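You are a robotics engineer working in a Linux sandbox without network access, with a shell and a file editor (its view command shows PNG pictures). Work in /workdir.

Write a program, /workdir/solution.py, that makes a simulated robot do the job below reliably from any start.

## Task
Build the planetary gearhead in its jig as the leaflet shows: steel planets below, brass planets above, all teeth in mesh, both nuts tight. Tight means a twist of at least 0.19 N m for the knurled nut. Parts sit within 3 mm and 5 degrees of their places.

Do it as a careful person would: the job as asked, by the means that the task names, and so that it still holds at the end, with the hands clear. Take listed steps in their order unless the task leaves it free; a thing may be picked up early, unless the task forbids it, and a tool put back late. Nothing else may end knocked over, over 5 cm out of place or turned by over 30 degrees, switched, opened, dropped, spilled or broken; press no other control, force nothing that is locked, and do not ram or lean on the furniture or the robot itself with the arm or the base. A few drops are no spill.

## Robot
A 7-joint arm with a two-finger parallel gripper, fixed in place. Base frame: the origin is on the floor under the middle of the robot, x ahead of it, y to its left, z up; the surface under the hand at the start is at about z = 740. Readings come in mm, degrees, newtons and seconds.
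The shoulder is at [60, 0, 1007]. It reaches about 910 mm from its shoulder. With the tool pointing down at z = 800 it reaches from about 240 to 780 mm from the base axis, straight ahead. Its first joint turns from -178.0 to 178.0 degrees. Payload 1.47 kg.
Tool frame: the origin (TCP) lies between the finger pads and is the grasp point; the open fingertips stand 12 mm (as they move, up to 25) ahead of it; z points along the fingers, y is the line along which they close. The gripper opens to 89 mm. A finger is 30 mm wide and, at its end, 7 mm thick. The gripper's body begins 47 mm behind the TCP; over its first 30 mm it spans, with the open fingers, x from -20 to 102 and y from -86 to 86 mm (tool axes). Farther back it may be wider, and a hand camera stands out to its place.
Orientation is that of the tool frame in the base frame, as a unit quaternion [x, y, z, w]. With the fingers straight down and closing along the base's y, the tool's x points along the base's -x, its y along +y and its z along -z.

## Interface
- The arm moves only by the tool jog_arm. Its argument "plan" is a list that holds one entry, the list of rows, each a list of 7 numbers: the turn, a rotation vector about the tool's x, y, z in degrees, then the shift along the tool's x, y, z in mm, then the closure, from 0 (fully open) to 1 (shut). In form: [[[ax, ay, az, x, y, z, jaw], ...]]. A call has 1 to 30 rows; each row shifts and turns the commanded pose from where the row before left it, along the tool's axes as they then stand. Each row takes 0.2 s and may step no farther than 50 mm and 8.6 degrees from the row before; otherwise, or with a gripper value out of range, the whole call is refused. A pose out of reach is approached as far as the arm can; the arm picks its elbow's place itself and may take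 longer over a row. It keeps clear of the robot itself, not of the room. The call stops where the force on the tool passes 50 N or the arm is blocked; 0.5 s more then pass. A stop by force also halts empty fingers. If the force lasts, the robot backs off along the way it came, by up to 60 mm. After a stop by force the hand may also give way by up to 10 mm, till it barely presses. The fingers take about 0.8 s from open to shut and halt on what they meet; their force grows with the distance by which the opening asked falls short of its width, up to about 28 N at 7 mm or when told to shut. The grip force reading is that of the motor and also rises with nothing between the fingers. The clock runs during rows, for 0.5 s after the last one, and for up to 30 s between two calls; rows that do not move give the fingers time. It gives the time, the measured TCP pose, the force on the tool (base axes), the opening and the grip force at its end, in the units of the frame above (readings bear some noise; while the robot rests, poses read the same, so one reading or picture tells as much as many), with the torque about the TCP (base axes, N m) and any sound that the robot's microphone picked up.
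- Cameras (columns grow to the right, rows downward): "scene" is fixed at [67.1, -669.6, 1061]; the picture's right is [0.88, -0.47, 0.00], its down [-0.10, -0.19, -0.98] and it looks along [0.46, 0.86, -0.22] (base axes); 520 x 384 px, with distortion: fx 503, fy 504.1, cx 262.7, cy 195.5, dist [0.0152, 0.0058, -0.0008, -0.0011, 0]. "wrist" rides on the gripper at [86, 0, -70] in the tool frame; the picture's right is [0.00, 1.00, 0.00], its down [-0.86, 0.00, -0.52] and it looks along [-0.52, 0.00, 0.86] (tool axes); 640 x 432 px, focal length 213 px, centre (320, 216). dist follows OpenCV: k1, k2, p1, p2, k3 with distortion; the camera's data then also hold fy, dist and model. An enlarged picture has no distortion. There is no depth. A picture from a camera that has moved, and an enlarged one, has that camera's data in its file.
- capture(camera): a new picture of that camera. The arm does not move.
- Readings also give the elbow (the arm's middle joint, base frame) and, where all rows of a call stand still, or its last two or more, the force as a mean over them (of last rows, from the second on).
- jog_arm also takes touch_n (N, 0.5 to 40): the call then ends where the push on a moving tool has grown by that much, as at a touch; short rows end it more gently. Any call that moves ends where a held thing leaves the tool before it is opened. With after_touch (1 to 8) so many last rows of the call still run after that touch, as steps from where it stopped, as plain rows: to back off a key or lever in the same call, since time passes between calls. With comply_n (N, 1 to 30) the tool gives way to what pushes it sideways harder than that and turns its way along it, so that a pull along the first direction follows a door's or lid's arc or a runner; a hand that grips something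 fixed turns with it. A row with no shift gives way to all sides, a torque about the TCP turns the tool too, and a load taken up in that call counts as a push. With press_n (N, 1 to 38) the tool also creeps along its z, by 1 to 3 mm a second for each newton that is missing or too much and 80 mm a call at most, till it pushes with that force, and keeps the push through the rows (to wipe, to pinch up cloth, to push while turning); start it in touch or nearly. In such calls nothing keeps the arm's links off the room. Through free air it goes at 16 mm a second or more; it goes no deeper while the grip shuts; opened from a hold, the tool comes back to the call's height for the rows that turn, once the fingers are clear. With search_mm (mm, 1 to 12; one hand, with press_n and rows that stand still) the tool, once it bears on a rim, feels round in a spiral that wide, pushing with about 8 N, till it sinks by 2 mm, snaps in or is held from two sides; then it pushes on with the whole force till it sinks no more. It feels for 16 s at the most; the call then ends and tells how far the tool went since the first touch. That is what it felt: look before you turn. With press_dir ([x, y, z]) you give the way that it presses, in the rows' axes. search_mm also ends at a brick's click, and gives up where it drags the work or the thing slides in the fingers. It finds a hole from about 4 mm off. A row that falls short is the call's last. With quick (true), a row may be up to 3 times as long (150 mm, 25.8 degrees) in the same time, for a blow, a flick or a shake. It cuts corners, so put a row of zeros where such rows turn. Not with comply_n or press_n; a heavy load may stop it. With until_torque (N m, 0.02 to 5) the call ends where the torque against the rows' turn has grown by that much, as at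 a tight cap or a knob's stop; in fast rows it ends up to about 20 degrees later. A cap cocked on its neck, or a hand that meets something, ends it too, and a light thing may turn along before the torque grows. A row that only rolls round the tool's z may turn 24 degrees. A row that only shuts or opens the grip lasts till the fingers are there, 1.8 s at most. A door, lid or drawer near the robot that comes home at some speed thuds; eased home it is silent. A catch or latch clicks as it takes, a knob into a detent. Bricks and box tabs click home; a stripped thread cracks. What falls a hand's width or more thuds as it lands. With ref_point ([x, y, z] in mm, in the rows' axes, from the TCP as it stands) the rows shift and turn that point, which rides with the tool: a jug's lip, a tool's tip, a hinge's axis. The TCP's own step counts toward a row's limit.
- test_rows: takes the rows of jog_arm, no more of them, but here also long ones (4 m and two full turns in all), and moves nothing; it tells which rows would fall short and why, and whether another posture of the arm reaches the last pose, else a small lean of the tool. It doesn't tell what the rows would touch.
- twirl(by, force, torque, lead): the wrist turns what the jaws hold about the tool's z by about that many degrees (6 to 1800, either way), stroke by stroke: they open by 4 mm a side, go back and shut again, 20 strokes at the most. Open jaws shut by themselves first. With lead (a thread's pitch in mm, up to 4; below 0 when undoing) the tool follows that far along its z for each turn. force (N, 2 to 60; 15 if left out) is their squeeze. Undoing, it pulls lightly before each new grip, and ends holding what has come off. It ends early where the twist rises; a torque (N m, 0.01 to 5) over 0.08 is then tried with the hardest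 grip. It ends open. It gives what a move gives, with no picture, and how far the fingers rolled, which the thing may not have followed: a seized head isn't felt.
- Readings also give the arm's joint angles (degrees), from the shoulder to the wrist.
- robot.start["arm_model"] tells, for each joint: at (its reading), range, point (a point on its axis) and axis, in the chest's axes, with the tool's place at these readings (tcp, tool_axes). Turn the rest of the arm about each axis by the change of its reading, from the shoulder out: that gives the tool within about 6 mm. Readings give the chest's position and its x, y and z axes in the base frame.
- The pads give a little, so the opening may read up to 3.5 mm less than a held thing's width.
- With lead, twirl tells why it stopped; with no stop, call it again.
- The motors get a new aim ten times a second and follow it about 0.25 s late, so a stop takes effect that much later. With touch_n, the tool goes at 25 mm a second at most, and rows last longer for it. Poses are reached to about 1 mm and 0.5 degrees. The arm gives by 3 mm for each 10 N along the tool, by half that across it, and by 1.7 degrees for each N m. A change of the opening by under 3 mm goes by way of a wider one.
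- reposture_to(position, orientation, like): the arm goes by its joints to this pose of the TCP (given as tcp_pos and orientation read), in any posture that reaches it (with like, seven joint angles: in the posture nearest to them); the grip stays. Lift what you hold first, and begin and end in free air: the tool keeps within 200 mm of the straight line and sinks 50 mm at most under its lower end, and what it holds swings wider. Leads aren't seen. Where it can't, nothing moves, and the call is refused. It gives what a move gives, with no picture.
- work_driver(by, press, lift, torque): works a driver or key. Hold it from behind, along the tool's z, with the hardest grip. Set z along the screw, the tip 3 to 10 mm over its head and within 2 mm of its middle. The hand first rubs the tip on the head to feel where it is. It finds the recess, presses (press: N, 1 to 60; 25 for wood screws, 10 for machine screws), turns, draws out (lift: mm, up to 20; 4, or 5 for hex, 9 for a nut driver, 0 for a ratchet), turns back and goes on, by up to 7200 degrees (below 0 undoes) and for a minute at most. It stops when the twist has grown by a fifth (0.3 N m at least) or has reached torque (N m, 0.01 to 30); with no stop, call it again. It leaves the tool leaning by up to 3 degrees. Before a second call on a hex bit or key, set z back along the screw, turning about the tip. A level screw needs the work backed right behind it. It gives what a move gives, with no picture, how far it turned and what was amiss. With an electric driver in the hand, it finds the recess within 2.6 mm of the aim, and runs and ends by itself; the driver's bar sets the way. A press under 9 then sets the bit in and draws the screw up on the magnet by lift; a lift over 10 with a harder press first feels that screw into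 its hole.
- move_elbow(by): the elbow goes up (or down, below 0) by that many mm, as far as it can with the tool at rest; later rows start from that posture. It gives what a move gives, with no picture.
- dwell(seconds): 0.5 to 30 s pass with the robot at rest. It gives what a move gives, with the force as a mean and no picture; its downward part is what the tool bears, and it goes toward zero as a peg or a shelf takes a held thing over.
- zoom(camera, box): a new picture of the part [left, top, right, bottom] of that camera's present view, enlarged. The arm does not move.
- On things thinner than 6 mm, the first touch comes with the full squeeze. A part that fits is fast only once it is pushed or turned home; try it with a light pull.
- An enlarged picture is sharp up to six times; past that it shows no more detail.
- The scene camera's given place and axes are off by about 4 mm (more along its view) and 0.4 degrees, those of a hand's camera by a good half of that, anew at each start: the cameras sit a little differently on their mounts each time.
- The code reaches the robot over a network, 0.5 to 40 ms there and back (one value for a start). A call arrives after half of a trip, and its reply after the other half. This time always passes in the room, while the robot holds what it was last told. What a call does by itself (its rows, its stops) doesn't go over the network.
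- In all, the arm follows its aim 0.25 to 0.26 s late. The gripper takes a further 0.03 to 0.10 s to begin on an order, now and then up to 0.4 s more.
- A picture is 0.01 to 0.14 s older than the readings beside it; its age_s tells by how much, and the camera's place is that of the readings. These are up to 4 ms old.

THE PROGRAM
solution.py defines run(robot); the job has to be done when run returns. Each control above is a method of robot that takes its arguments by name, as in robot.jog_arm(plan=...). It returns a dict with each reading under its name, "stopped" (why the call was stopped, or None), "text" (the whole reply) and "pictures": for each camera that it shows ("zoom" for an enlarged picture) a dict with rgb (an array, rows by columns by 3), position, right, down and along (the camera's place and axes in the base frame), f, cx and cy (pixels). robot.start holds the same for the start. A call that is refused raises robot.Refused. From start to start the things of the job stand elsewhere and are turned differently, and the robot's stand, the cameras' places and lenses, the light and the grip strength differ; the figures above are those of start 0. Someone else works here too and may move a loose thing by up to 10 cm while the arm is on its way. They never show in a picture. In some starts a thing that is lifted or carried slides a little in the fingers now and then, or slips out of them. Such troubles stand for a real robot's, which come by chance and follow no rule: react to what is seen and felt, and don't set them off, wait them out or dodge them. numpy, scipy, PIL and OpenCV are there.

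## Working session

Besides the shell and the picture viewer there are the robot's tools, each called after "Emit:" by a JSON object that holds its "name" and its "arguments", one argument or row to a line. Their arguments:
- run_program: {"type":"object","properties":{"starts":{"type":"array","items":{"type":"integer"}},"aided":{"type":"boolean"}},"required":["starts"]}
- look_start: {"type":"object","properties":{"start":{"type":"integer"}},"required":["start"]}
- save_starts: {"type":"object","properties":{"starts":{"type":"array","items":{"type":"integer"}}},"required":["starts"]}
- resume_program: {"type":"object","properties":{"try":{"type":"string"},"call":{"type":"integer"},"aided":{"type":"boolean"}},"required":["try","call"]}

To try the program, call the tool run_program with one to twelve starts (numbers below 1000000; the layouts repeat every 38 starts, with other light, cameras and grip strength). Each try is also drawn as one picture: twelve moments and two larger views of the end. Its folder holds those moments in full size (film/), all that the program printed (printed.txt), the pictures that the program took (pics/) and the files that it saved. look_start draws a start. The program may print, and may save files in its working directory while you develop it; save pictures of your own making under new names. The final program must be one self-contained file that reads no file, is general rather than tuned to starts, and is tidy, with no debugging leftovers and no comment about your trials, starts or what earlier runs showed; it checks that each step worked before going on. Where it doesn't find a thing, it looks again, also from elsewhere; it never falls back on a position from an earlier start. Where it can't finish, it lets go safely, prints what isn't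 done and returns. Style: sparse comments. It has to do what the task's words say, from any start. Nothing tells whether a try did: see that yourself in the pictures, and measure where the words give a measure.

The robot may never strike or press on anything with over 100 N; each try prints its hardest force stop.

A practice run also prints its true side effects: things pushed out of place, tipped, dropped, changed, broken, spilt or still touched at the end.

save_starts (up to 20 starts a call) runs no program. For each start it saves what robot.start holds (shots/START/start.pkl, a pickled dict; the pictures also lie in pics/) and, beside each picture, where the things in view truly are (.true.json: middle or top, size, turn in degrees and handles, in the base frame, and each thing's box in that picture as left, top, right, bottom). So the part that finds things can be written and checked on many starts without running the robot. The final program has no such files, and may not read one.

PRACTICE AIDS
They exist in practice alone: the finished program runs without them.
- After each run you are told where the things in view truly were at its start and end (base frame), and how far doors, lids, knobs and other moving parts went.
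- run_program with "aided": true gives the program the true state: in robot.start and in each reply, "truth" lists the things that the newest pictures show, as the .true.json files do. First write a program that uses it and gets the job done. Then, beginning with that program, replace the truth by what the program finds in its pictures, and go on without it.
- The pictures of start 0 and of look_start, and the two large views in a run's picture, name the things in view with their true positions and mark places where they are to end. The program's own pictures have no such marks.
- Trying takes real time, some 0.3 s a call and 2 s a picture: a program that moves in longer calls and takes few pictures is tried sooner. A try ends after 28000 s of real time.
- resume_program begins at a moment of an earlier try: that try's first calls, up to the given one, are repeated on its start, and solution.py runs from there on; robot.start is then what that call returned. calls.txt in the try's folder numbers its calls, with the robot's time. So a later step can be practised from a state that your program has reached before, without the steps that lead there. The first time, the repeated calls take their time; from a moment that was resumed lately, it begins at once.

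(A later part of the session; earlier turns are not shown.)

```bash
cd /workdir && wc -l dev/*.py solution.py && cat dev/build.sh && cat dev/a_vision.py
```

```text
   400 dev/a_vision.py
   210 dev/b_arm.py
   222 dev/b_find.py
   112 dev/b_parts.py
    48 dev/base0.py
   593 dev/c_task.py
    15 dev/calls.py
    52 dev/geo.py
    29 dev/lib.py
     9 dev/mont.py
    37 dev/show.py
   122 dev/t1.py
   208 dev/t2.py
   231 dev/t3.py
    16 dev/t4.py
    59 dev/z_log.py
  1597 solution.py
  3960 total
#!/bin/bash
# usage: build.sh taskfile [run_dir call]
cd /workdir
{ cat dev/a_vision.py dev/b_arm.py dev/b_parts.py dev/b_find.py ${1:-dev/c_task.py}; if [ -n "$2" ]; then echo "REPLAY = ('$(ls -d /workdir/runs/$2*)/log.pkl', $3)"; else echo "REPLAY = None"; fi; cat dev/z_log.py; } > solution.py
python3 -m py_compile solution.py
"""Builds the two-stage planetary gearhead in its jig, in the leaflet's order."""
import itertools

import cv2
import numpy as np
from scipy.optimize import least_squares
from scipy.spatial.transform import Rotation

UP = np.array([0.0, 0.0, 1.0])
BENCH_Z = 740.0


# ---------------------------------------------------------------- geometry

def unit(v):
    return v / np.linalg.norm(v, axis=-1, keepdims=True)


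def wrap(angle, period=360.0):
    return (angle + period / 2) % period - period / 2


def rot(vector):
    return Rotation.from_rotvec(vector, degrees=True).as_matrix()


def rotvec(matrix):
    return Rotation.from_matrix(matrix).as_rotvec(degrees=True)


def rot_z(angle):
    return rot([0, 0, angle])


def polar(radius, angle, z=0.0):
    return np.array([radius * np.cos(np.radians(angle)), radius * np.sin(np.radians(angle)), z])


def lean_of(axis):
    """Rotation vector of the shortest turn from straight up to the axis."""
    side = np.cross(UP, axis)
    size = np.linalg.norm(side)
    return side / max(size, 1e-9) * np.degrees(np.arctan2(size, axis[2]))


class Pose:
    def __init__(self, p, R=None):
        self.p = np.array(p, float)
        self.R = np.eye(3) if R is None else np.array(R, float)

    def __mul__(self, other):
        return Pose(self.p + self.R @ other.p, self.R @ other.R)

    def inverse(self):
        return Pose(-self.R.T @ self.p, self.R.T)

    def apply(self, points):
        return np.asarray(points, float) @ self.R.T + self.p

    def shifted(self, by):
        return Pose(self.p + by, self.R)

    @property
    def yaw(self):
        R = rot(lean_of(self.R[:, 2])).T @ self.R
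        return float(np.degrees(np.arctan2(R[1, 0], R[0, 0])))

    @property
    def tilt(self):
        return float(np.linalg.norm(lean_of(self.R[:, 2])))


def upright(p, yaw=0.0):
    return Pose(p, rot_z(yaw))


# ---------------------------------------------------------------- edge models

class Shape:
    """Edges of a part, in mm from the middle of its foot: steps, bright ridges and shaft outlines."""

    def __init__(self):
        self.points, self.tangents = np.zeros((0, 3)), np.zeros((0, 3))
        self.ridge = np.zeros(0, bool)
        self.shafts, self.solids = [], []

    def add(self, points, tangents, ridge=False):
        self.points = np.vstack([self.points, points])
        self.tangents = np.vstack([self.tangents, np.broadcast_to(tangents, points.shape)])
        self.ridge = np.r_[self.ridge, np.full(len(points), ridge)]
        return self

    def arc(self, radius, z, count, at=(0, 0), start=0.0, end=360.0):
        a = np.radians(start + (np.arange(count) + 0.5) * (end - start) / count)
        points = np.c_[at[0] + radius * np.cos(a), at[1] + radius * np.sin(a), np.full(count, z)]
        return self.add(points, np.c_[-np.sin(a), np.cos(a), 0 * a])

    def line(self, a, b, count, ridge=False):
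        a, b = np.array(a, float), np.array(b, float)
        return self.add(a + np.outer((np.arange(count) + 0.5) / count, b - a), unit(b - a), ridge)

    def teeth(self, number, first, inner, outer, z, count):
        for angle in first + np.arange(number) * 360 / number:
            self.line(polar(inner, angle, z), polar(outer, angle, z), count, ridge=True)
        return self

    def shaft(self, radius, low, high, count, at=(0, 0)):
        self.shafts.append((np.array([at[0], at[1], 0.0]), radius, np.linspace(low, high, count)))
        return self

    def solid(self, radius, low, high, at=(0, 0)):
        self.solids.append((np.array(at[:2], float), radius - 0.3, np.array([[low + 0.3], [high - 0.3]])))
        return self

    def frame(self, x0, x1, y0, y1, z):
        for x in (x0, x1):
            self.line((x, y0 + 5, z), (x, y1 - 5, z), 16)
        for y in (y0, y1):
            self.line((x0 + 5, y, z), (x1 - 5, y, z), 32)
        return self

    def eared(self, z):
        for s in (1, -1):
            self.arc(29.8, z, 36, start=90 * s - 72, end=90 * s + 72)
            self.line((47.9 * s, -5, z), (47.9 * s, 5, z), 6)
            for t in (1, -1):
                self.line((31 * s, 7.9 * t, z), (45 * s, 7.9 * t, z), 12)
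        return self

    def seen_from(self, eye):
        points, tangents, ridge = [self.points], [self.tangents], [self.ridge]
        for centre, radius, heights in self.shafts:
            across = (eye - centre) * [1, 1, 0]
            if np.linalg.norm(across) < 0.25 * abs(eye[2] - heights[-1]):
                continue
            side = np.cross(UP, unit(across)) * radius
            for s in (1, -1):
                points.append(centre + s * side + np.outer(heights, UP))
                tangents.append(np.tile(UP, (len(heights), 1)))
                ridge.append(np.zeros(len(heights), bool))
        points = np.vstack(points)
        ray, seen = eye - points, np.ones(len(points), bool)
        for centre, radius, ends in self.solids:
            enter, leave = np.sort((ends - points[:, 2]) / (ray[:, 2] + 1e-9), axis=0).clip(0, 1)
            off = points[:, :2] - centre
            t = np.clip(-(off * ray[:, :2]).sum(1) / ((ray[:, :2] ** 2).sum(1) + 1e-9), enter, leave)
            seen &= (leave <= enter) | (np.linalg.norm(off + t[:, None] * ray[:, :2], axis=1) > radius)
        return points[seen], np.vstack(tangents)[seen], np.concatenate(ridge)[seen]


PIN_RADIUS = 16.9
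STUD = 40.0
JIG_TOP = 40.0


def planet_shape(shape, foot=0.0, at=(0, 0)):
    return shape.arc(6.58, foot + 12, 36, at).arc(3.43, foot + 12, 24, at)


def carrier_shape(top, loaded=()):
    """loaded: the numbers of the pins that bear a planet."""
    shape = Shape().solid(21.4, top - 8, top - 0.77)
    for angle in range(0, 360, 15):
        for radius, z in ((21.1, top), (21.6, top - 0.77), (21.6, top - 7.6)):
            shape.line(polar(radius, angle, z), polar(radius, angle + 15, z), 1 if loaded else 2)
    for i in range(3):
        at = polar(PIN_RADIUS, 120 * i)
        if i in loaded:
            planet_shape(shape, top, at).solid(9.0, top - 1, top + 12, at)
        else:
            shape.arc(1.6, top + 11.45, 16, at).arc(2.5, top + 10.55, 16, at).arc(2.5, top, 16, at)
            shape.shaft(2.5, top + 2, top + 9, 6, at).solid(2.5, top - 1, top + 10.5, at)
    return shape


def make_shapes():
    planet = planet_shape(Shape()).teeth(12, 0, 7.2, 9.4, 11.8, 4)
    housing = Shape().eared(27.8).arc(12.85, 28, 36).arc(11.3, 28, 24).arc(7.9, 28, 24)
    ring = Shape().eared(21.2).arc(27.3, 21.4, 60).teeth(36, 5, 24.2, 26.2, 21.0, 2)
    cover = Shape().eared(9.9).arc(17.58, 12.1, 60)
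    for s in (1, -1):
        housing.shaft(2.5, 35, 75, 10, (STUD * s, 0))
        ring.arc(3.6, 21.4, 16, (STUD * s, 0))
        cover.arc(3.6, 10, 16, (STUD * s, 0))
    shaft = Shape().arc(4.1, 33.1, 24).arc(4.7, 33.1, 24).arc(5.95, 14, 60).solid(5.95, 0, 31.6)
    sun = Shape().arc(4.7, 33.1, 24).arc(5.95, 31.6, 24).arc(5.95, 14, 24).shaft(5.95, 17, 29, 8)
    sun.teeth(12, 0, 7.2, 9.4, 13.8, 4).solid(5.95, 0, 31.6)
    jig = Shape().arc(18.75, JIG_TOP, 48).frame(-73.5, 73.5, -46.7, 46.7, 10)
    for s in (1, -1):
        for v in (8.73, 14.92, -8.73, -14.92):
            jig.line((34.5 * s, v, JIG_TOP + 4), (45.5 * s, v, JIG_TOP + 4), 8)
    stand = Shape().arc(10.5, 24, 30).arc(6.6, 24, 20, (-80.5, 0)).frame(-108, 32, -26, 42, 23.5)
    return {'jig': jig, 'stand': stand, 'housing': housing, 'output': carrier_shape(52.2), 'middle': carrier_shape(20.4), 'steel': planet,
            'brass': planet, 'ring': ring, 'sun': sun, 'shaft': shaft,
            'gear': Shape().arc(7.8, 12, 36).arc(8.2, 5, 36).solid(6.3, 0, 33).solid(8.0, 0, 12), 'cover': cover,
            'nut': Shape().arc(12.05, 20, 60).arc(3.35, 20, 24)}


SHAPES = make_shapes()


# ---------------------------------------------------------------- pictures

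class View:
    def __init__(self, picture, mount):
        self.rgb = np.asarray(picture['rgb'])
        self.f, self.centre = float(picture['f']), np.array([picture['cx'], picture['cy']], float)
        u, _, v = np.linalg.svd(np.array([picture['right'], picture['down'], picture['along']], float).T)
        self.told = Pose(picture['position'], u @ v)
        self.size = np.array(self.rgb.shape[1::-1], float)
        self.smooth = cv2.GaussianBlur(self.rgb.astype(np.float32), (0, 0), 0.8)
        self.tool = None
        self.correct(mount)

    def correct(self, mount):
        self.camera = self.told * Pose(mount[:3], rot(mount[3:]))

    def depth(self, points):
        return (points - self.camera.p) @ self.camera.R[:, 2]

    def project(self, points):
        d = (points - self.camera.p) @ self.camera.R
        return self.centre + self.f * d[..., :2] / np.maximum(d[..., 2:], 1e-3)

    def on_plane(self, pixels, z):
        pixels = np.asarray(pixels, float)
        rays = np.concatenate([(pixels - self.centre) / self.f, np.ones(pixels.shape[:-1] + (1,))], -1)
        rays = rays @ self.camera.R.T
        return self.camera.p + rays * (z - self.camera.p[2]) / np.minimum(rays[..., 2:], -1e-3)

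    def inside(self, pixels, margin=1.0):
        return np.all((pixels >= margin) & (pixels <= self.size - 1 - margin), axis=-1)

    def sample(self, pixels, image=None):
        grid = pixels.reshape(-1, pixels.shape[-2], 2).astype(np.float32)
        image = self.smooth if image is None else image
        out = cv2.remap(image, grid, None, cv2.INTER_LINEAR, borderMode=cv2.BORDER_REPLICATE)
        return out.reshape(pixels.shape[:-1] + image.shape[2:])

    def response(self, points, tangents, ridge, offsets):
        """Edge strength (0 to 1) at offsets (mm) across model edges; also their pixels, normals and px per mm."""
        pixels = self.project(points)
        along = unit(self.project(points + 0.1 * tangents) - pixels + 1e-9)
        normal = np.stack([along[..., 1], -along[..., 0]], -1)
        scale = self.f / np.maximum(self.depth(points), 1.0)
        at = pixels[..., None, :] + normal[..., None, :] * (scale[..., None] * offsets)[..., None]
        reach = np.where(ridge, np.maximum(0.45 * scale, 1.5), 1.0)
        step = (normal * reach[..., None])[..., None, :]
        left, middle, right = self.sample(at - step), self.sample(at), self.sample(at + step)
        line = np.maximum((middle - np.maximum(left, right)).sum(-1), 0) / 1.7
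        strength = np.where(ridge[..., None], line, np.linalg.norm(right - left, axis=-1))
        return strength / (strength + 12.0) * self.inside(at, 3), pixels, normal, scale


def match(shape, view, pose, reach):
    """Model points that have an edge within reach (mm), with that edge's pixel, normal and weight."""
    points, tangents, ridge = shape.seen_from(pose.inverse().apply(view.camera.p))
    offsets = np.linspace(-reach, reach, 2 * int(np.clip(reach / 0.06, 6, 30)) + 1)
    g, pixels, normal, scale = view.response(pose.apply(points), tangents @ pose.R.T, ridge, offsets)
    peak = (g[:, 1:-1] >= g[:, :-2]) & (g[:, 1:-1] > g[:, 2:])
    rated = g[:, 1:-1] * peak * (1 - 0.5 * (offsets[1:-1] / reach) ** 2)
    k, i = rated.argmax(1) + 1, np.arange(len(points))
    a, b, c = g[i, k - 1], g[i, k], g[i, k + 1]
    shift = offsets[k] + (offsets[1] - offsets[0]) * np.clip(0.5 * (a - c) / (a - 2 * b + c - 1e-9), -1, 1)
    weight = b * (rated.max(1) > 0.15)
    return points, pixels + normal * (shift * scale)[:, None], normal, weight, shift


STANDING = (50, 50, 0.01, 0.01, 0.01, 50)
FREE = (50, 50, 50, 50, 50, 50)


def refine(shape, views, pose, sigma=STANDING, reaches=(1.2, 0.8, 0.5, 0.35, 0.35), axes=np.eye(3)):
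    """Fits the pose to the edges. sigma: how far it may shift (mm) and turn (degrees) along and about axes."""
    first = pose
    pivot = shape.points.mean(0) * UP
    prior = 0.15 / (np.array(sigma, float) * np.r_[1, 1, 1, np.full(3, np.pi / 180)])
    for reach in reaches:
        found = [match(shape, view, pose, reach) for view in views]
        for _ in range(3):
            middle = pose.apply(pivot)
            gone = np.r_[axes.T @ (middle - first.apply(pivot)), axes.T @ np.radians(rotvec(pose.R @ first.R.T))]
            rows, errors = [np.diag(prior)], [-prior * gone]
            for view, (points, pixels, normal, weight, _) in zip(views, found):
                world = pose.apply(points)
                now = view.project(world)
                slope = np.c_[normal, -((now - view.centre) * normal).sum(1) / view.f] @ view.camera.R.T
                error = ((pixels - now) * normal).sum(1) * view.depth(world) / view.f
                w = np.sqrt(weight / (1 + (error / (0.35 * reach)) ** 2))
                rows.append(np.c_[slope @ axes, np.cross(world - middle, slope) @ axes] * w[:, None])
                errors.append(error * w)
            step = np.linalg.lstsq(np.vstack(rows), np.concatenate(errors), rcond=None)[0]
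            R = rot(np.degrees(axes @ step[3:])) @ pose.R
            pose = Pose(middle + axes @ step[:3] - R @ pivot, R)
    return pose, support(shape, views, pose)


def support(shape, views, pose):
    """Mean strength of the edges that lie on the model."""
    parts = []
    for view in views:
        _, _, _, weight, shift = match(shape, view, pose, 0.6)
        parts.append(weight * np.exp(-(shift / 0.3) ** 2))
    return float(np.concatenate(parts).mean())


def rate(shape, view, poses, slack=0.0):
    """Mean edge strength on the model for each of some poses that lie close together."""
    points, tangents, ridge = shape.seen_from(poses[len(poses) // 2].inverse().apply(view.camera.p))
    R, p = np.array([q.R for q in poses]), np.array([q.p for q in poses])
    offsets = np.array([-slack, 0, slack]) if slack else np.zeros(1)
    out = []
    for i in range(0, len(poses), 60):
        turn = R[i:i + 60].transpose(0, 2, 1)
        g = view.response(points @ turn + p[i:i + 60, None], tangents @ turn, ridge[None], offsets)[0]
        out.append(g.max(-1).mean(-1))
    return np.concatenate(out)


def best_of(shape, views, poses, slack=0.15):
    return poses[int(np.argmax(sum(rate(shape, view, poses, slack) for view in views)))]


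def spread(span, step):
    return np.arange(-span, span + step / 2, step)


def turned(pose, span, step):
    return [pose * upright([0, 0, 0], a) for a in spread(span, step)]


def shifted(poses, span, step, axes=np.eye(3)[:, :2]):
    return [pose.shifted(axes @ [a, b]) for pose in poses for a in spread(span, step) for b in spread(span, step)]


# ---------------------------------------------------------------- the jig and the camera's mount

LOCATORS = [np.array([[s * u, t * v, JIG_TOP + z] for u in (34.15, 45.95)
                      for v, z in ((8.73, 0.4), (14.92, 0.4), (14.92, 6), (10.1, 6), (8.73, 3.8))])
            for s in (1, -1) for t in (1, -1)]


def yellowness(rgb):
    rgb = rgb.astype(np.float32)
    return (rgb[..., 0] + rgb[..., 1]) / 2 - rgb[..., 2]


def outside(corners, pixels):
    """Signed distance of pixels from the convex outline of the corners."""
    hull = corners[cv2.convexHull(corners.astype(np.float32), returnPoints=False)[:, 0]]
    side = unit(np.roll(hull, -1, 0) - hull)
    normal = np.c_[side[:, 1], -side[:, 0]]
    normal *= np.sign(((hull - hull.mean(0)) * normal).sum(1))[:, None]
    return ((pixels[:, None] - hull) * normal).sum(-1).max(1)


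def locator_outlines(view, jig):
    yellow = yellowness(view.rgb)
    out = []
    for corners in LOCATORS:
        pixels = view.project(jig.apply(corners))
        size = np.ptp(pixels, axis=0).max()
        if not view.inside(pixels, 0.4 * size).all():
            continue
        low = np.maximum(pixels.min(0) - 0.6 * size, 0).astype(int)
        high = (pixels.max(0) + 0.6 * size).astype(int)
        patch = cv2.resize(yellow[low[1]:high[1], low[0]:high[0]], None, fx=4, fy=4, interpolation=cv2.INTER_CUBIC)
        level = np.percentile(patch, 97)
        area = cv2.contourArea(cv2.convexHull(pixels.astype(np.float32)))
        mask = (patch > 0.35 * level).astype(np.uint8)
        for contour in cv2.findContours(mask, cv2.RETR_EXTERNAL, cv2.CHAIN_APPROX_NONE)[0]:
            if level > 25 and 0.85 < cv2.contourArea(contour) / 16 / area < 1.15:
                edge = (contour[::max(1, len(contour) // 40), 0] + 0.5) / 4 - 0.5 + low
                if np.linalg.norm(edge.mean(0) - pixels.mean(0)) < 0.55 * size:
                    out.append((corners, edge))
    return out


def calibrate(views, jig, mount):
    """The jig's pose and the error of the camera's mount, from the locators seen from all sides."""
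    x = np.r_[jig.p, jig.yaw, mount]
    sigma = np.r_[1e3, 1e3, 3.0, 1e3, 2.0, 2.0, 2.0, 0.3, 0.3, 0.3]
    usual = np.r_[jig.p[:2], BENCH_Z, jig.yaw, np.zeros(6)]

    def errors(x, outlines):
        pose, out = upright(x[:3], x[3]), [(x - usual) / sigma * 0.3]
        for view, seen in zip(views, outlines):
            view.correct(x[4:])
            scale = view.depth(pose.apply(UP * JIG_TOP)) / view.f
            out += [outside(view.project(pose.apply(corners)), edge) * scale for corners, edge in seen]
        return np.concatenate(out)

    for _ in range(2):
        errors(x, [[] for _ in views])
        outlines = [locator_outlines(view, upright(x[:3], x[3])) for view in views]
        fit = least_squares(errors, x, args=(outlines,), loss='soft_l1', f_scale=0.3)
        x = fit.x
    return upright(x[:3], x[3]), x[4:], sum(map(len, outlines)), float(np.median(np.abs(fit.fun)))
```

```bash
cd /workdir && cat dev/b_arm.py dev/b_parts.py
```

```text
# ---------------------------------------------------------------- the arm

OPEN = 89.0
SHOULDER = np.array([60.0, 0.0, 1007.0])
FLIP = np.diag([1.0, -1.0, -1.0])
CAMERA = np.array([85.6, 0.0, -70.0])
LEVEL = np.zeros(3)
ROLL_LIMIT = 160.0
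STRETCH = (150.0, 638.0)


class Trouble(Exception):
    """A step went wrong and may be tried again."""


class Lost(Exception):
    """The job cannot go on."""


def tip_ahead(gap):
    """How far the fingertips stand ahead of the TCP."""
    return np.sqrt(55.0 ** 2 - (gap / 2 - 9.0) ** 2) - 30.0


def azimuth(p):
    return float(np.degrees(np.arctan2(p[1] - SHOULDER[1], p[0] - SHOULDER[0])))


def hand_boxes(shut, wide):
    """Room that the hand needs between two openings: x from, x to, |y| from, |y| to, farthest z."""
    tip, out = max(tip_ahead(shut), tip_ahead(wide)), wide / 2
    boxes = [(-15, 15, shut / 2, out + 7, tip), (-11, 11, shut / 2, out + 14, tip - 8.5),
             (-24, 30, -1, 52, -47), (28, 104, -1, 22, -47), (-48, 104, -1, 56, -77)]
    for rise in range(0, 36, 4):
        outer = min(out + 16 + (rise + 2) * (1.58 - 0.01 * wide), 58 + 0.33 * wide)
        boxes.append((-13, 13, shut / 2 - rise, outer, tip - 41 - rise))
    return np.array(boxes, float)


def clearance(tool, boxes, points):
    """Least distance (below 0: overlap) of the points from the hand, as it comes along its z."""
    local = (points - tool.p) @ tool.R
    local = local[(np.abs(local[:, 1]) < 110) & (np.abs(local[:, 0] - 28) < 100)]
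    if not len(local):
        return 25.0
    x, y, z = local[:, :1], np.abs(local[:, 1:2]), local[:, 2:]
    apart = np.stack([np.maximum(boxes[:, 0] - x, x - boxes[:, 1]), np.maximum(boxes[:, 2] - y, y - boxes[:, 3]),
                      z - boxes[:, 4]])
    distance = np.linalg.norm(np.maximum(apart, 0), axis=0) + np.minimum(apart.max(0), 0)
    return float(min(distance.min(), 25.0))


def lowest(tool, boxes):
    """Height of the hand's lowest corner."""
    x, y, z = tool.R[2]
    return float((tool.p[2] + np.minimum(x * boxes[:, 0], x * boxes[:, 1]) - abs(y) * boxes[:, 3] + z * boxes[:, 4]).min())


class Aim(Pose):
    """A tool pose. The heading of the tool's x is not wrapped, so it also fixes the wrist's roll."""

    def __init__(self, p, heading, lean=LEVEL):
        self.heading, self.lean = float(heading), np.array(lean, float)
        super().__init__(p, rot(lean) @ rot_z(heading) @ FLIP)

    @staticmethod
    def of(pose, near=None):
        near = azimuth(pose.p) if near is None else near
        turned = Pose(pose.p, pose.R @ FLIP)
        return Aim(pose.p, near + wrap(turned.yaw - near), lean_of(turned.R[:, 2]))

    def shifted(self, by):
        return Aim(self.p + by, self.heading, self.lean)

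    def at_height(self, z):
        return self.shifted(UP * (z - self.p[2]))

    def backed(self, by):
        return self.shifted(-by * self.R[:, 2])

    def toward(self, other, t, turn=None):
        turn = t if turn is None else turn
        return Aim(self.p + t * (other.p - self.p), self.heading + turn * (other.heading - self.heading),
                   self.lean + turn * (other.lean - self.lean))

    def stretch(self):
        """Distance of the wrist from the shoulder."""
        flange = self.p - 247.0 * self.R[:, 2]
        inward = SHOULDER - flange
        inward = unit(inward - (inward @ self.R[:, 2]) * self.R[:, 2])
        return float(np.linalg.norm(flange + 76.0 * inward - SHOULDER))

    def in_reach(self):
        return STRETCH[0] < self.stretch() < STRETCH[1] - 4 and abs(azimuth(self.p) - self.heading) <= ROLL_LIMIT

    def pulled_in(self):
        """The nearest aim at this height that the arm reaches."""
        turn = azimuth(self.p)
        aim = Aim(self.p, turn + np.clip(self.heading - turn, -ROLL_LIMIT, ROLL_LIMIT), self.lean)
        for _ in range(3):
            aim = aim.shifted(polar(np.clip(aim.stretch(), *STRETCH) - aim.stretch(), turn))
        return aim


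class Arm:
    """pose is the last reading; aim is the commanded pose, from which rows go on."""

    def __init__(self, robot):
        self.robot = robot
        self.mount, self.offset = np.zeros(6), np.zeros(3)
        self.jaw, self.sightings = 0.0, []
        self.read(robot.start)
        view = self.view(robot.start['pictures']['wrist'])
        self.focal, self.centre, self.size = view.f, view.centre, view.size

    def read(self, reply, expected=None, steady=False):
        measured = Pose(reply['tcp_pos'] + self.offset, Rotation.from_quat(reply['orientation']).as_matrix())
        self.joints = reply['joint angles']
        self.pose = Aim.of(measured, azimuth(measured.p) - self.joints[6] if expected is None else expected.heading)
        self.gap = float(reply['finger_gap'])
        self.force = np.array(reply.get('mean force', reply['force']), float)
        self.reply = reply
        self.stopped = reply['stopped'] or ('out of reach' if 'out of reach' in reply['text'] else '')
        if expected is None or self.stopped or np.linalg.norm(rotvec(expected.R.T @ measured.R)) > 0.8:
            self.aim = self.pose
        else:
            steady = steady and np.linalg.norm(expected.p - measured.p) < 1.3
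            self.aim = expected.toward(self.pose, 0.4 if steady else 1.0, 0.3)

    def view(self, picture):
        """The picture as a view. The readings are brought into line with the camera's places, which lie a bit off."""
        view, tool = View(picture, self.mount), self.pose
        self.sightings.append(np.r_[view.told.p - tool.apply(CAMERA) + self.offset, rotvec(tool.R.T @ view.told.R)])
        mean = np.mean(self.sightings, axis=0)
        change, self.offset = mean[:3] - self.offset, mean[:3]
        self.pose, self.aim = self.pose.shifted(change), self.aim.shifted(change)
        self.camera = Pose(CAMERA, rot(mean[3:]))
        view.tool = view.told * self.camera.inverse()
        return view

    def run(self, rows, **options):
        rows = np.array(rows, float)
        for i in range(0, len(rows), 30):
            batch, expected = rows[i:i + 30], self.aim
            for row in batch:
                expected = Aim.of(expected * Pose(row[3:6], rot(row[:3])), expected.heading)
            steady = 'comply_n' in options or not batch[:, :6].any()
            self.read(self.robot.jog_arm(plan=[batch.tolist()], **options), expected, steady)
            if self.stopped:
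                return

    def still(self, count=1):
        return [[0, 0, 0, 0, 0, 0, self.jaw]] * count

    def rows_through(self, aims, step, turn=8.0):
        rows, last = [], self.aim
        for aim in aims:
            tipping = np.linalg.norm(aim.lean - last.lean)
            count = max(np.linalg.norm(aim.p - last.p) / step, (abs(aim.heading - last.heading) + tipping) / turn)
            count = max(1, int(np.ceil(count)))
            previous = last
            for i in range(count):
                here = last.toward(aim, (i + 1) / count)
                change = previous.inverse() * here
                rows.append([*rotvec(change.R), *change.p, self.jaw])
                previous = here
            last = aim
        return rows

    def move(self, *aims, step=40.0, **options):
        self.run(self.rows_through(aims, step) + self.still(), **options)

    def glide(self, aim, step=5.0, comply=30.0, **options):
        """A short move in the compliant mode, which lands more exactly."""
        self.run(self.rows_through([aim], step, 3.0), comply_n=comply, **options)

    def settle(self, aim):
        for _ in range(3):
            self.glide(aim)
            if np.linalg.norm((aim.p - self.aim.p) * [1, 1, 0.5]) < 0.25:
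                return

    def press(self, force, rows, **options):
        self.run(self.still(rows), press_n=force, **options)

    def set_gap(self, gap):
        self.jaw = float(np.clip(1 - gap / OPEN, 0, 1))
        self.run(self.still(2))

    def unwind(self, aim):
        """Goes by the joints to the aim, with the elbow up."""
        turn = azimuth(aim.p)
        try:
            self.read(self.robot.reposture_to(
                position=aim.p.tolist(), orientation=Rotation.from_matrix(aim.R).as_quat().tolist(),
                like=[turn, 0.0, 0.0, 110.0, 0.0, 70.0, turn - aim.heading]), aim)
        except self.robot.Refused:
            self.move(aim)

    def look(self, point, radius):
        """An enlarged picture of the ball about the point."""
        d = (self.pose * self.camera).inverse().apply(point)
        middle = self.centre + self.focal * d[:2] / d[2]
        half = radius * self.focal * np.linalg.norm(d) / d[2] ** 2
        half = np.clip(half / self.size[1], 1 / 12, 0.5) * self.size
        middle = np.clip(middle, half, self.size - half)
        box = [int(round(v)) for v in (*(middle - half), *(middle + half))]
        return self.view(self.robot.zoom(camera='wrist', box=box)['pictures']['zoom'])


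# ---------------------------------------------------------------- the parts

def disc_points(radius, z, at=(0, 0), step=3.0):
    out = [[at[0], at[1], z]]
    for r in np.arange(radius, 0.1, -2 * step):
        out += [polar(r, a, z) + [at[0], at[1], 0] for a in np.linspace(0, 360, int(6.3 * r / step) + 5)[1:]]
    return np.array(out)


def box_points(x0, x1, y0, y1, z, step=4.0):
    x, y = np.meshgrid(np.linspace(x0, x1, int((x1 - x0) / step) + 2), np.linspace(y0, y1, int((y1 - y0) / step) + 2))
    return np.c_[x.ravel(), y.ravel(), np.full(x.size, z)]


def eared_points(z):
    return np.vstack([disc_points(30, z), box_points(29, 48, -8, 8, z), box_points(-48, -29, -8, 8, z)])


def carrier_points(top):
    pins = [disc_points(2.5, top + 11.6, polar(PIN_RADIUS, a)) for a in (0, 120, 240)]
    return np.vstack([disc_points(21.3, top)] + pins)


def either_end(*angles):
    return [a + end for a in angles for end in (0, 180)]


class Kind:
    """A kind of thing; lengths in mm from the middle of its foot.

    face: height of its main face; circles: radii of round edges there; patch: radii between which it has its colour;
    period: the turn after which it looks the same; usual: how crisply its model fits as a rule; tops: upper surface;
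    width: between the fingers; tip: height of the fingertips; grips: headings of the hand.
    """

    def __init__(self, name, label, count, colour, face, circles, patch, period, usual, tops,
                 width=0.0, tip=0.0, grips=()):
        self.label, self.count, self.colour, self.face = label, count, colour, face
        self.circles, self.patch, self.period, self.usual, self.tops = circles, patch, period, usual, tops
        self.width, self.tip, self.grips = width, tip, grips
        self.name, self.shape = name, SHAPES[name]
        self.radius = float(np.hypot(tops[:, 0], tops[:, 1]).max())
        self.height = float(tops[:, 2].max())


ANY = list(range(0, 360, 15))
ON_FLATS = [a + 7.5 for a in ANY]
BETWEEN_TEETH = list(range(15, 360, 30))
CLEAR_OF_EARS = either_end(0, 12, -12, 24, -24, 36, -36)
STUD_TOPS = np.vstack([disc_points(3, 95, (s * STUD, 0)) for s in (1, -1)])
PLANET_TOPS = disc_points(9.65, 12, step=2)

JIG = Kind('jig', 'jig', 1, 'grey', JIG_TOP, (18.75,), (20, 24), 180, 0.4,
           np.vstack([box_points(-49, 49, -25.5, 25.5, JIG_TOP), box_points(-73.5, 73.5, -47, 47, 13),
                      box_points(34, 46, -15, 15, JIG_TOP + 6), box_points(-46, -34, -15, 15, JIG_TOP + 6)]))
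STAND = Kind('stand', 'carrier stand', 1, 'blue', 24, (10.5,), (14, 22), 360, 0.5, box_points(-108, 32, -26, 42, 24))
HOUSING = Kind('housing', 'output housing', 1, 'blue', 28, (29.8, 12.85, 7.9), (17, 27), 180, 0.37,
               np.vstack([eared_points(28), STUD_TOPS]), 60, 17, either_end(0, 10, -10))
OUTPUT = Kind('output', 'output carrier', 1, 'grey', 52.2, (21.3,), (2, 12), 120, 0.33,
              carrier_points(52.2), 42.6, 46, ON_FLATS)
MIDDLE = Kind('middle', 'middle carrier', 1, 'grey', 20.4, (21.3,), (2, 12), 120, 0.33,
              carrier_points(20.4), 42.6, 15, ON_FLATS)
STEEL = Kind('steel', 'steel planet', 3, 'grey', 12, (6.58, 3.4), (4.2, 5.8), 30, 0.4,
             PLANET_TOPS, 19, 4.5, BETWEEN_TEETH)
BRASS = Kind('brass', 'brass planet', 3, 'brass', 12, (6.58, 3.4), (4.2, 5.8), 30, 0.45,
             PLANET_TOPS, 19, 4.5, BETWEEN_TEETH)
RING = Kind('ring', 'toothed ring', 2, 'grey', 21.4, (29.8, 27.3), (28.2, 29), 180, 0.46,
            eared_points(21.5), 60, 6, CLEAR_OF_EARS)
SUN = Kind('sun', 'sun gear', 1, 'grey', 32.5, (5.2,), (0.5, 3), 30, 0.27,
           np.vstack([disc_points(9.65, 14), disc_points(6, 33)]), 12, 18, ANY)
COVER = Kind('cover', 'input cover', 1, 'blue', 11, (29.8, 17.58), (20, 27), 180, 0.47,
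             np.vstack([eared_points(10), disc_points(17.6, 12)]), 60, 2, CLEAR_OF_EARS)
NUT = Kind('nut', 'knurled nut', 2, 'brass', 20, (12.08, 3.2), (4.5, 10.5), 15, 0.5, disc_points(12.5, 20), 25, 9, ANY)
PARTS = (HOUSING, OUTPUT, MIDDLE, STEEL, BRASS, RING, SUN, COVER, NUT)


class Part:
    """fit: 1 where its model fits the pictures as well as usual; astray: it has fallen or rests on other things."""

    def __init__(self, kind, pose, fit=1.0, astray=False):
        self.kind, self.pose, self.fit, self.astray = kind, pose, fit, astray

    @property
    def face(self):
        return self.pose.apply(UP * self.kind.face)

    @property
    def tops(self):
        return self.pose.apply(self.kind.tops)

    def covers(self, other, view):
        """Whether the other's middle lies within this one's outline, in the view or from straight above."""
        outline = self.pose.apply(self.kind.tops[self.kind.tops[:, 2] < self.kind.face + 15])
        if outside(outline[:, :2], other.face[None, :2])[0] < 0:
            return True
        if self.kind in (JIG, STAND) and other.kind in (OUTPUT, MIDDLE):
            return False
        return outside(view.project(outline), view.project(other.face[None]))[0] < 0

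    def clashes(self, other, view):
        if self.astray or other.astray:
            return self.kind.colour == other.kind.colour and np.linalg.norm(self.face - other.face) < 6
        return self.covers(other, view) or other.covers(self, view)


def grip_of(kind, heading, offset=0.0, lean=0.0, at=None, width=None):
    """The tool's pose in the part's frame. lean tips the fingers toward the heading; at: where their tips go."""
    if at is None:
        at = UP * max(kind.tip, 1.5 + 15 * np.sin(np.radians(lean)))
    return Aim(at - polar(offset, heading), heading, polar(-lean, heading + 90)).backed(tip_ahead(width or kind.width))
```

```bash
cd /workdir && cat dev/b_find.py
```

```text
# ---------------------------------------------------------------- finding things

class Plan:
    """A square grid over a piece of the bench."""

    def __init__(self, low, high, step):
        self.step = step
        self.xy = np.stack(np.meshgrid(np.arange(low[0], high[0], step), np.arange(low[1], high[1], step)), -1)

    @staticmethod
    def under(view, step):
        corners = view.on_plane(np.array([[0, 0], [0, 1], [1, 0], [1, 1]]) * view.size, BENCH_Z)[:, :2]
        below = view.camera.p[:2]
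        return Plan(np.maximum(corners.min(0), below - 380), np.minimum(corners.max(0), below + 380), step)

    def at(self, z):
        return np.dstack([self.xy, np.broadcast_to(z, self.xy.shape[:2])])

    def draw(self, view, z, image):
        pixels = view.project(self.at(z))
        return view.sample(pixels, image), view.inside(pixels, 2)


def edge_field(rgb):
    """Edge strength (0 to 1) times the cosine and the sine of twice the edges' direction."""
    gx, gy = cv2.Sobel(rgb, -1, 1, 0) / 4, cv2.Sobel(rgb, -1, 0, 1) / 4
    c, s = cv2.transform(gx * gx - gy * gy, np.ones((1, 3))), cv2.transform(gx * gy, np.full((1, 3), 2.0))
    size = np.sqrt(cv2.magnitude(c, s)) + 1e-3
    return [v / (size * (size + 12.0)) for v in (c, s)]


def circle_score(field, radii):
    n = int(max(radii)) + 3
    x, y = np.meshgrid(np.arange(-n, n + 1.0), np.arange(-n, n + 1.0))
    band = sum(np.exp(-((np.hypot(x, y) - r) / 0.7) ** 2) / np.sqrt(r) for r in radii)
    band, turn = band / band.sum(), 2 * np.arctan2(y, x)
    return sum(cv2.filter2D(f, -1, (band * w).astype(np.float32), borderType=cv2.BORDER_CONSTANT)
               for f, w in zip(field, (np.cos(turn), np.sin(turn))))


def colour_name(rgb):
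    r, g, b = rgb + 6.0
    if r > 1.22 * b and r > 0.92 * g:
        return 'brass'
    if b > 1.22 * max(r, g):
        return 'blue'
    return 'green' if g > 1.2 * r and g > b else 'grey'


def colour_at(view, points):
    return np.median(view.sample(view.project(points)), axis=0)


def has_colour(view, kind, pose):
    face = [polar(r, a, kind.face) for r in np.linspace(*kind.patch, 3) for a in range(5, 360, 20)]
    colour = colour_at(view, pose.apply(face))
    if kind is SUN:
        gear = SHAPES['gear'].seen_from(pose.inverse().apply(view.camera.p))[0]
        if colour_at(view, pose.apply(gear)).sum() > 0.45 * colour.sum():
            return False
    return colour_name(colour) == kind.colour


def crispness(shape, view, pose):
    """Edge strength across the model's edges less that along them, so that clutter counts for nothing."""
    points, tangents, ridge = shape.seen_from(pose.inverse().apply(view.camera.p))
    points, tangents = pose.apply(points), tangents @ pose.R.T
    seen = view.inside(view.project(points), 5)
    across = view.response(points, tangents, ridge, np.array([-0.15, 0, 0.15]))[0].max(-1)
    along = view.response(points, np.cross(tangents, unit(points - view.camera.p)), ridge & False, np.zeros(1))[0]
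    return float((np.where(ridge, across, across - along[:, 0]) * seen).sum() / max(seen.sum(), 0.7 * len(seen)))


def shows(view, part):
    """Whether the view takes in the part's middle, from steeply enough."""
    rim = part.face + [polar(min(part.kind.radius, 22), a) for a in range(0, 360, 60)]
    return view.inside(view.project(rim), 3).all() and unit(view.camera.p - part.face)[2] > 0.74


def candidates(view, kinds, foot, least):
    """Things of these kinds that the round edges and the colours in the view suggest."""
    plan, fields, out = Plan.under(view, 0.7), {}, []
    for kind in kinds:
        z = foot + round(kind.face)
        if z not in fields:
            rgb, seen = plan.draw(view, z, view.smooth)
            fields[z] = [f * seen for f in edge_field(rgb)]
        score = circle_score(fields[z], np.array(kind.circles) / plan.step)
        peaks = np.argwhere((score >= cv2.dilate(score, np.ones((15, 15)))) & (score > least))
        parts = [Part(kind, upright([*plan.xy[i, j], foot]), score[i, j]) for i, j in peaks]
        parts = [p for p in parts if shows(view, p) and has_colour(view, kind, p.pose)]
        out += sorted(parts, key=lambda p: -p.fit)[:kind.count + 5]
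    return out


def judge(part, views, sigma=STANDING, reaches=(1.2, 0.8, 0.5), shape=None):
    """Fits the part to all views that show it, and rates the fit."""
    shape, views = shape or part.kind.shape, [v for v in views if shows(v, part)]
    if not views:
        return Part(part.kind, part.pose, 0.0)
    pose, _ = refine(shape, views, part.pose, sigma, reaches)
    fits = [crispness(shape, v, pose) * has_colour(v, part.kind, pose) for v in views]
    return Part(part.kind, pose, (np.mean(fits) * 0.8 + max(fits) * 0.2) / part.kind.usual, part.astray)


def face_about(part, view):
    kind = part.kind
    part.pose = best_of(kind.shape, [view], turned(part.pose, kind.period / 2, min(3.0, 90 / kind.radius)), 0.3)


def recognise(views, kinds, foot, known=(), propped=False):
    """Rated guesses at the things in the views; a propped thing may stand a little raised and tilted."""
    out = list(known)
    for view in views:
        for part in candidates(view, kinds, foot, 0.3 if propped else 0.38):
            kind = part.kind
            if any(p.kind is kind and p.fit > 0.7 and np.linalg.norm(p.pose.p - part.pose.p) < 4 for p in out):
                continue
            face_about(part, view)
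            if propped:
                part = judge(part, [view], (50, 50, 5, 5, 5, 50), (2.0, 1.2, 0.8, 0.5))
            if crispness(kind.shape, view, part.pose) > 0.25 * kind.usual:
                out.append(judge(part, views, FREE, (3.0, 2.0, 1.2, 0.8, 0.5)) if propped else judge(part, views))
    return out


def recognise_raised(views, kind, bench):
    """Guesses at a part that stands about upright on other things, from a pair of views."""
    out = []
    for view in views:
        seen = []
        found = [p for z in range(0, 125, 9) for p in candidates(view, [kind], bench + z, 0.3)]
        for part in sorted(found, key=lambda p: -p.fit):
            ray = unit(part.face - view.camera.p)
            if len(seen) == 10 or any(np.linalg.norm(ray - other) < 0.012 for other in seen):
                continue
            seen.append(ray)
            face_about(part, view)
            part.pose = best_of(kind.shape, views, [part.pose.shifted(ray * d) for d in spread(30, 1.5)], 0.4)
            part.astray = True
            out.append(judge(part, views, FREE, (3.0, 2.0, 1.2, 0.8, 0.5)))
    return [p for p in out if p.fit > 0.65 and p.pose.p[2] > bench - 4]


def sort_out(guesses, views, counts, rank):
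    """The best guesses that do not explain the same spot, no more of a kind than there are."""
    out = []
    for part in sorted(guesses, key=rank, reverse=True):
        view = min(views, key=lambda v: np.linalg.norm(v.camera.p - part.face))
        rivals = [p for p in out if np.linalg.norm(p.face - part.face) < 150]
        if (part.fit > 0.5 and sum(p.kind is part.kind for p in out) < counts[part.kind]
                and not any(p.clashes(part, view) for p in rivals)):
            out.append(part)
    return out


class Ground:
    """Where bare bench has been seen, and the tall things (leaflet, bin) behind it."""

    def __init__(self):
        self.plan = Plan((150, -750), (1100, 750), 2.0)
        self.bare = np.zeros(self.plan.xy.shape[:2], bool)
        self.yellow = self.bare.copy()
        self.tall = np.zeros((0, 3))

    def add(self, views):
        for view in views:
            rgb, seen = self.plan.draw(view, BENCH_Z, cv2.GaussianBlur(view.smooth, (0, 0), 1.0) + 10)
            rough = cv2.morphologyEx(np.log(rgb), cv2.MORPH_GRADIENT, np.ones((3, 3))).max(-1) > 0.16
            count, patch = cv2.connectedComponents((seen & ~rough).astype(np.uint8), connectivity=4)
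            green = (rgb[..., 1] > 1.2 * rgb[..., 0]) & (rgb[..., 1] > rgb[..., 2])
            size, greens = np.bincount(patch.ravel(), minlength=count), np.bincount(patch[green], minlength=count)
            self.bare |= ((size > 500) & (greens > 0.25 * size))[patch] & (patch > 0)
            self.yellow |= seen & (rgb[..., :2].min(-1) > 1.7 * rgb[..., 2])
        disc = cv2.getStructuringElement(cv2.MORPH_ELLIPSE, (41, 41))
        covered = cv2.morphologyEx((~self.bare).astype(np.uint8), cv2.MORPH_OPEN, disc) > 0
        behind = covered & (self.plan.xy[..., 0] > 740)
        inward = cv2.distanceTransform(behind.astype(np.uint8), cv2.DIST_L2, 5) * self.plan.step
        height = np.minimum(2.3 * inward, 300)
        walls = cv2.morphologyEx((self.yellow & behind).astype(np.uint8), cv2.MORPH_OPEN, np.ones((7, 7)))
        height = np.maximum(height, 110.0 * cv2.dilate(walls, np.ones((9, 9))))
        self.tall = self.plan.at(BENCH_Z + height)[::3, ::3][((height > 0) & (inward < 150))[::3, ::3]]


class Hold:
    """How a part sits between the fingers. pose is in the tool's frame.

    One picture tells depth poorly, so depth is taken from the moment of the grip unless the part has slid since.
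    """

    def __init__(self, part, view, width):
        self.kind, self.width = part.kind, width
        self.shape = SHAPES['shaft'] if part.kind is SUN else part.kind.shape
        self.spin = 0.01 if part.kind in (SUN, NUT) else 6
        pose = self.fit(view, turned(part.pose, self.spin, 2), 1.6, False)
        self.pose, self.crisp = view.tool.inverse() * pose, crispness(self.shape, view, pose)
        self.bias = self.fit(view, [pose], 0, True).inverse() * pose

    def fit(self, view, poses, span, free):
        pose = best_of(self.shape, [view], shifted(poses, span, 0.4, view.tool.R[:, :2]), 0.16)
        depth = 3.0 if self.kind is not SUN else 0.2
        sigma = (50, 50, depth, 0.3, 4, self.spin) if free else (50, 50, 0.02, 0.2, 0.2, self.spin)
        return refine(self.shape, [view], pose, sigma, (0.8, 0.5, 0.35, 0.35), view.tool.R)[0]

    def update(self, view):
        """Measures anew; returns by how many degrees the part has tipped, or 90 if it cannot be made out."""
        old = view.tool * self.pose
        pose = self.fit(view, turned(old, self.spin, 2), 1.2, False)
        crisp = crispness(self.shape, view, pose)
        if np.linalg.norm(pose.p - old.p) > 0.4 or crisp < 0.7 * self.crisp:
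            middle = Pose(old.apply(UP * self.kind.face))
            tipped = [middle * Pose([0, 0, 0], rot(a * view.tool.R[:, 1])) * middle.inverse() * old
                      for a in spread(24, 8)]
            tries = [self.fit(view, poses, 4.0, True) for poses in ([pose], tipped)]
            fits = [crispness(self.shape, view, p) * w for p, w in zip(tries, (1.0, 0.9))]
            pose, crisp = tries[int(np.argmax(fits))] * self.bias, max(fits)
        if crisp < 0.5 * self.crisp:
            return 90.0
        self.pose = view.tool.inverse() * pose
        return Pose(pose.p, old.R.T @ pose.R).tilt
```

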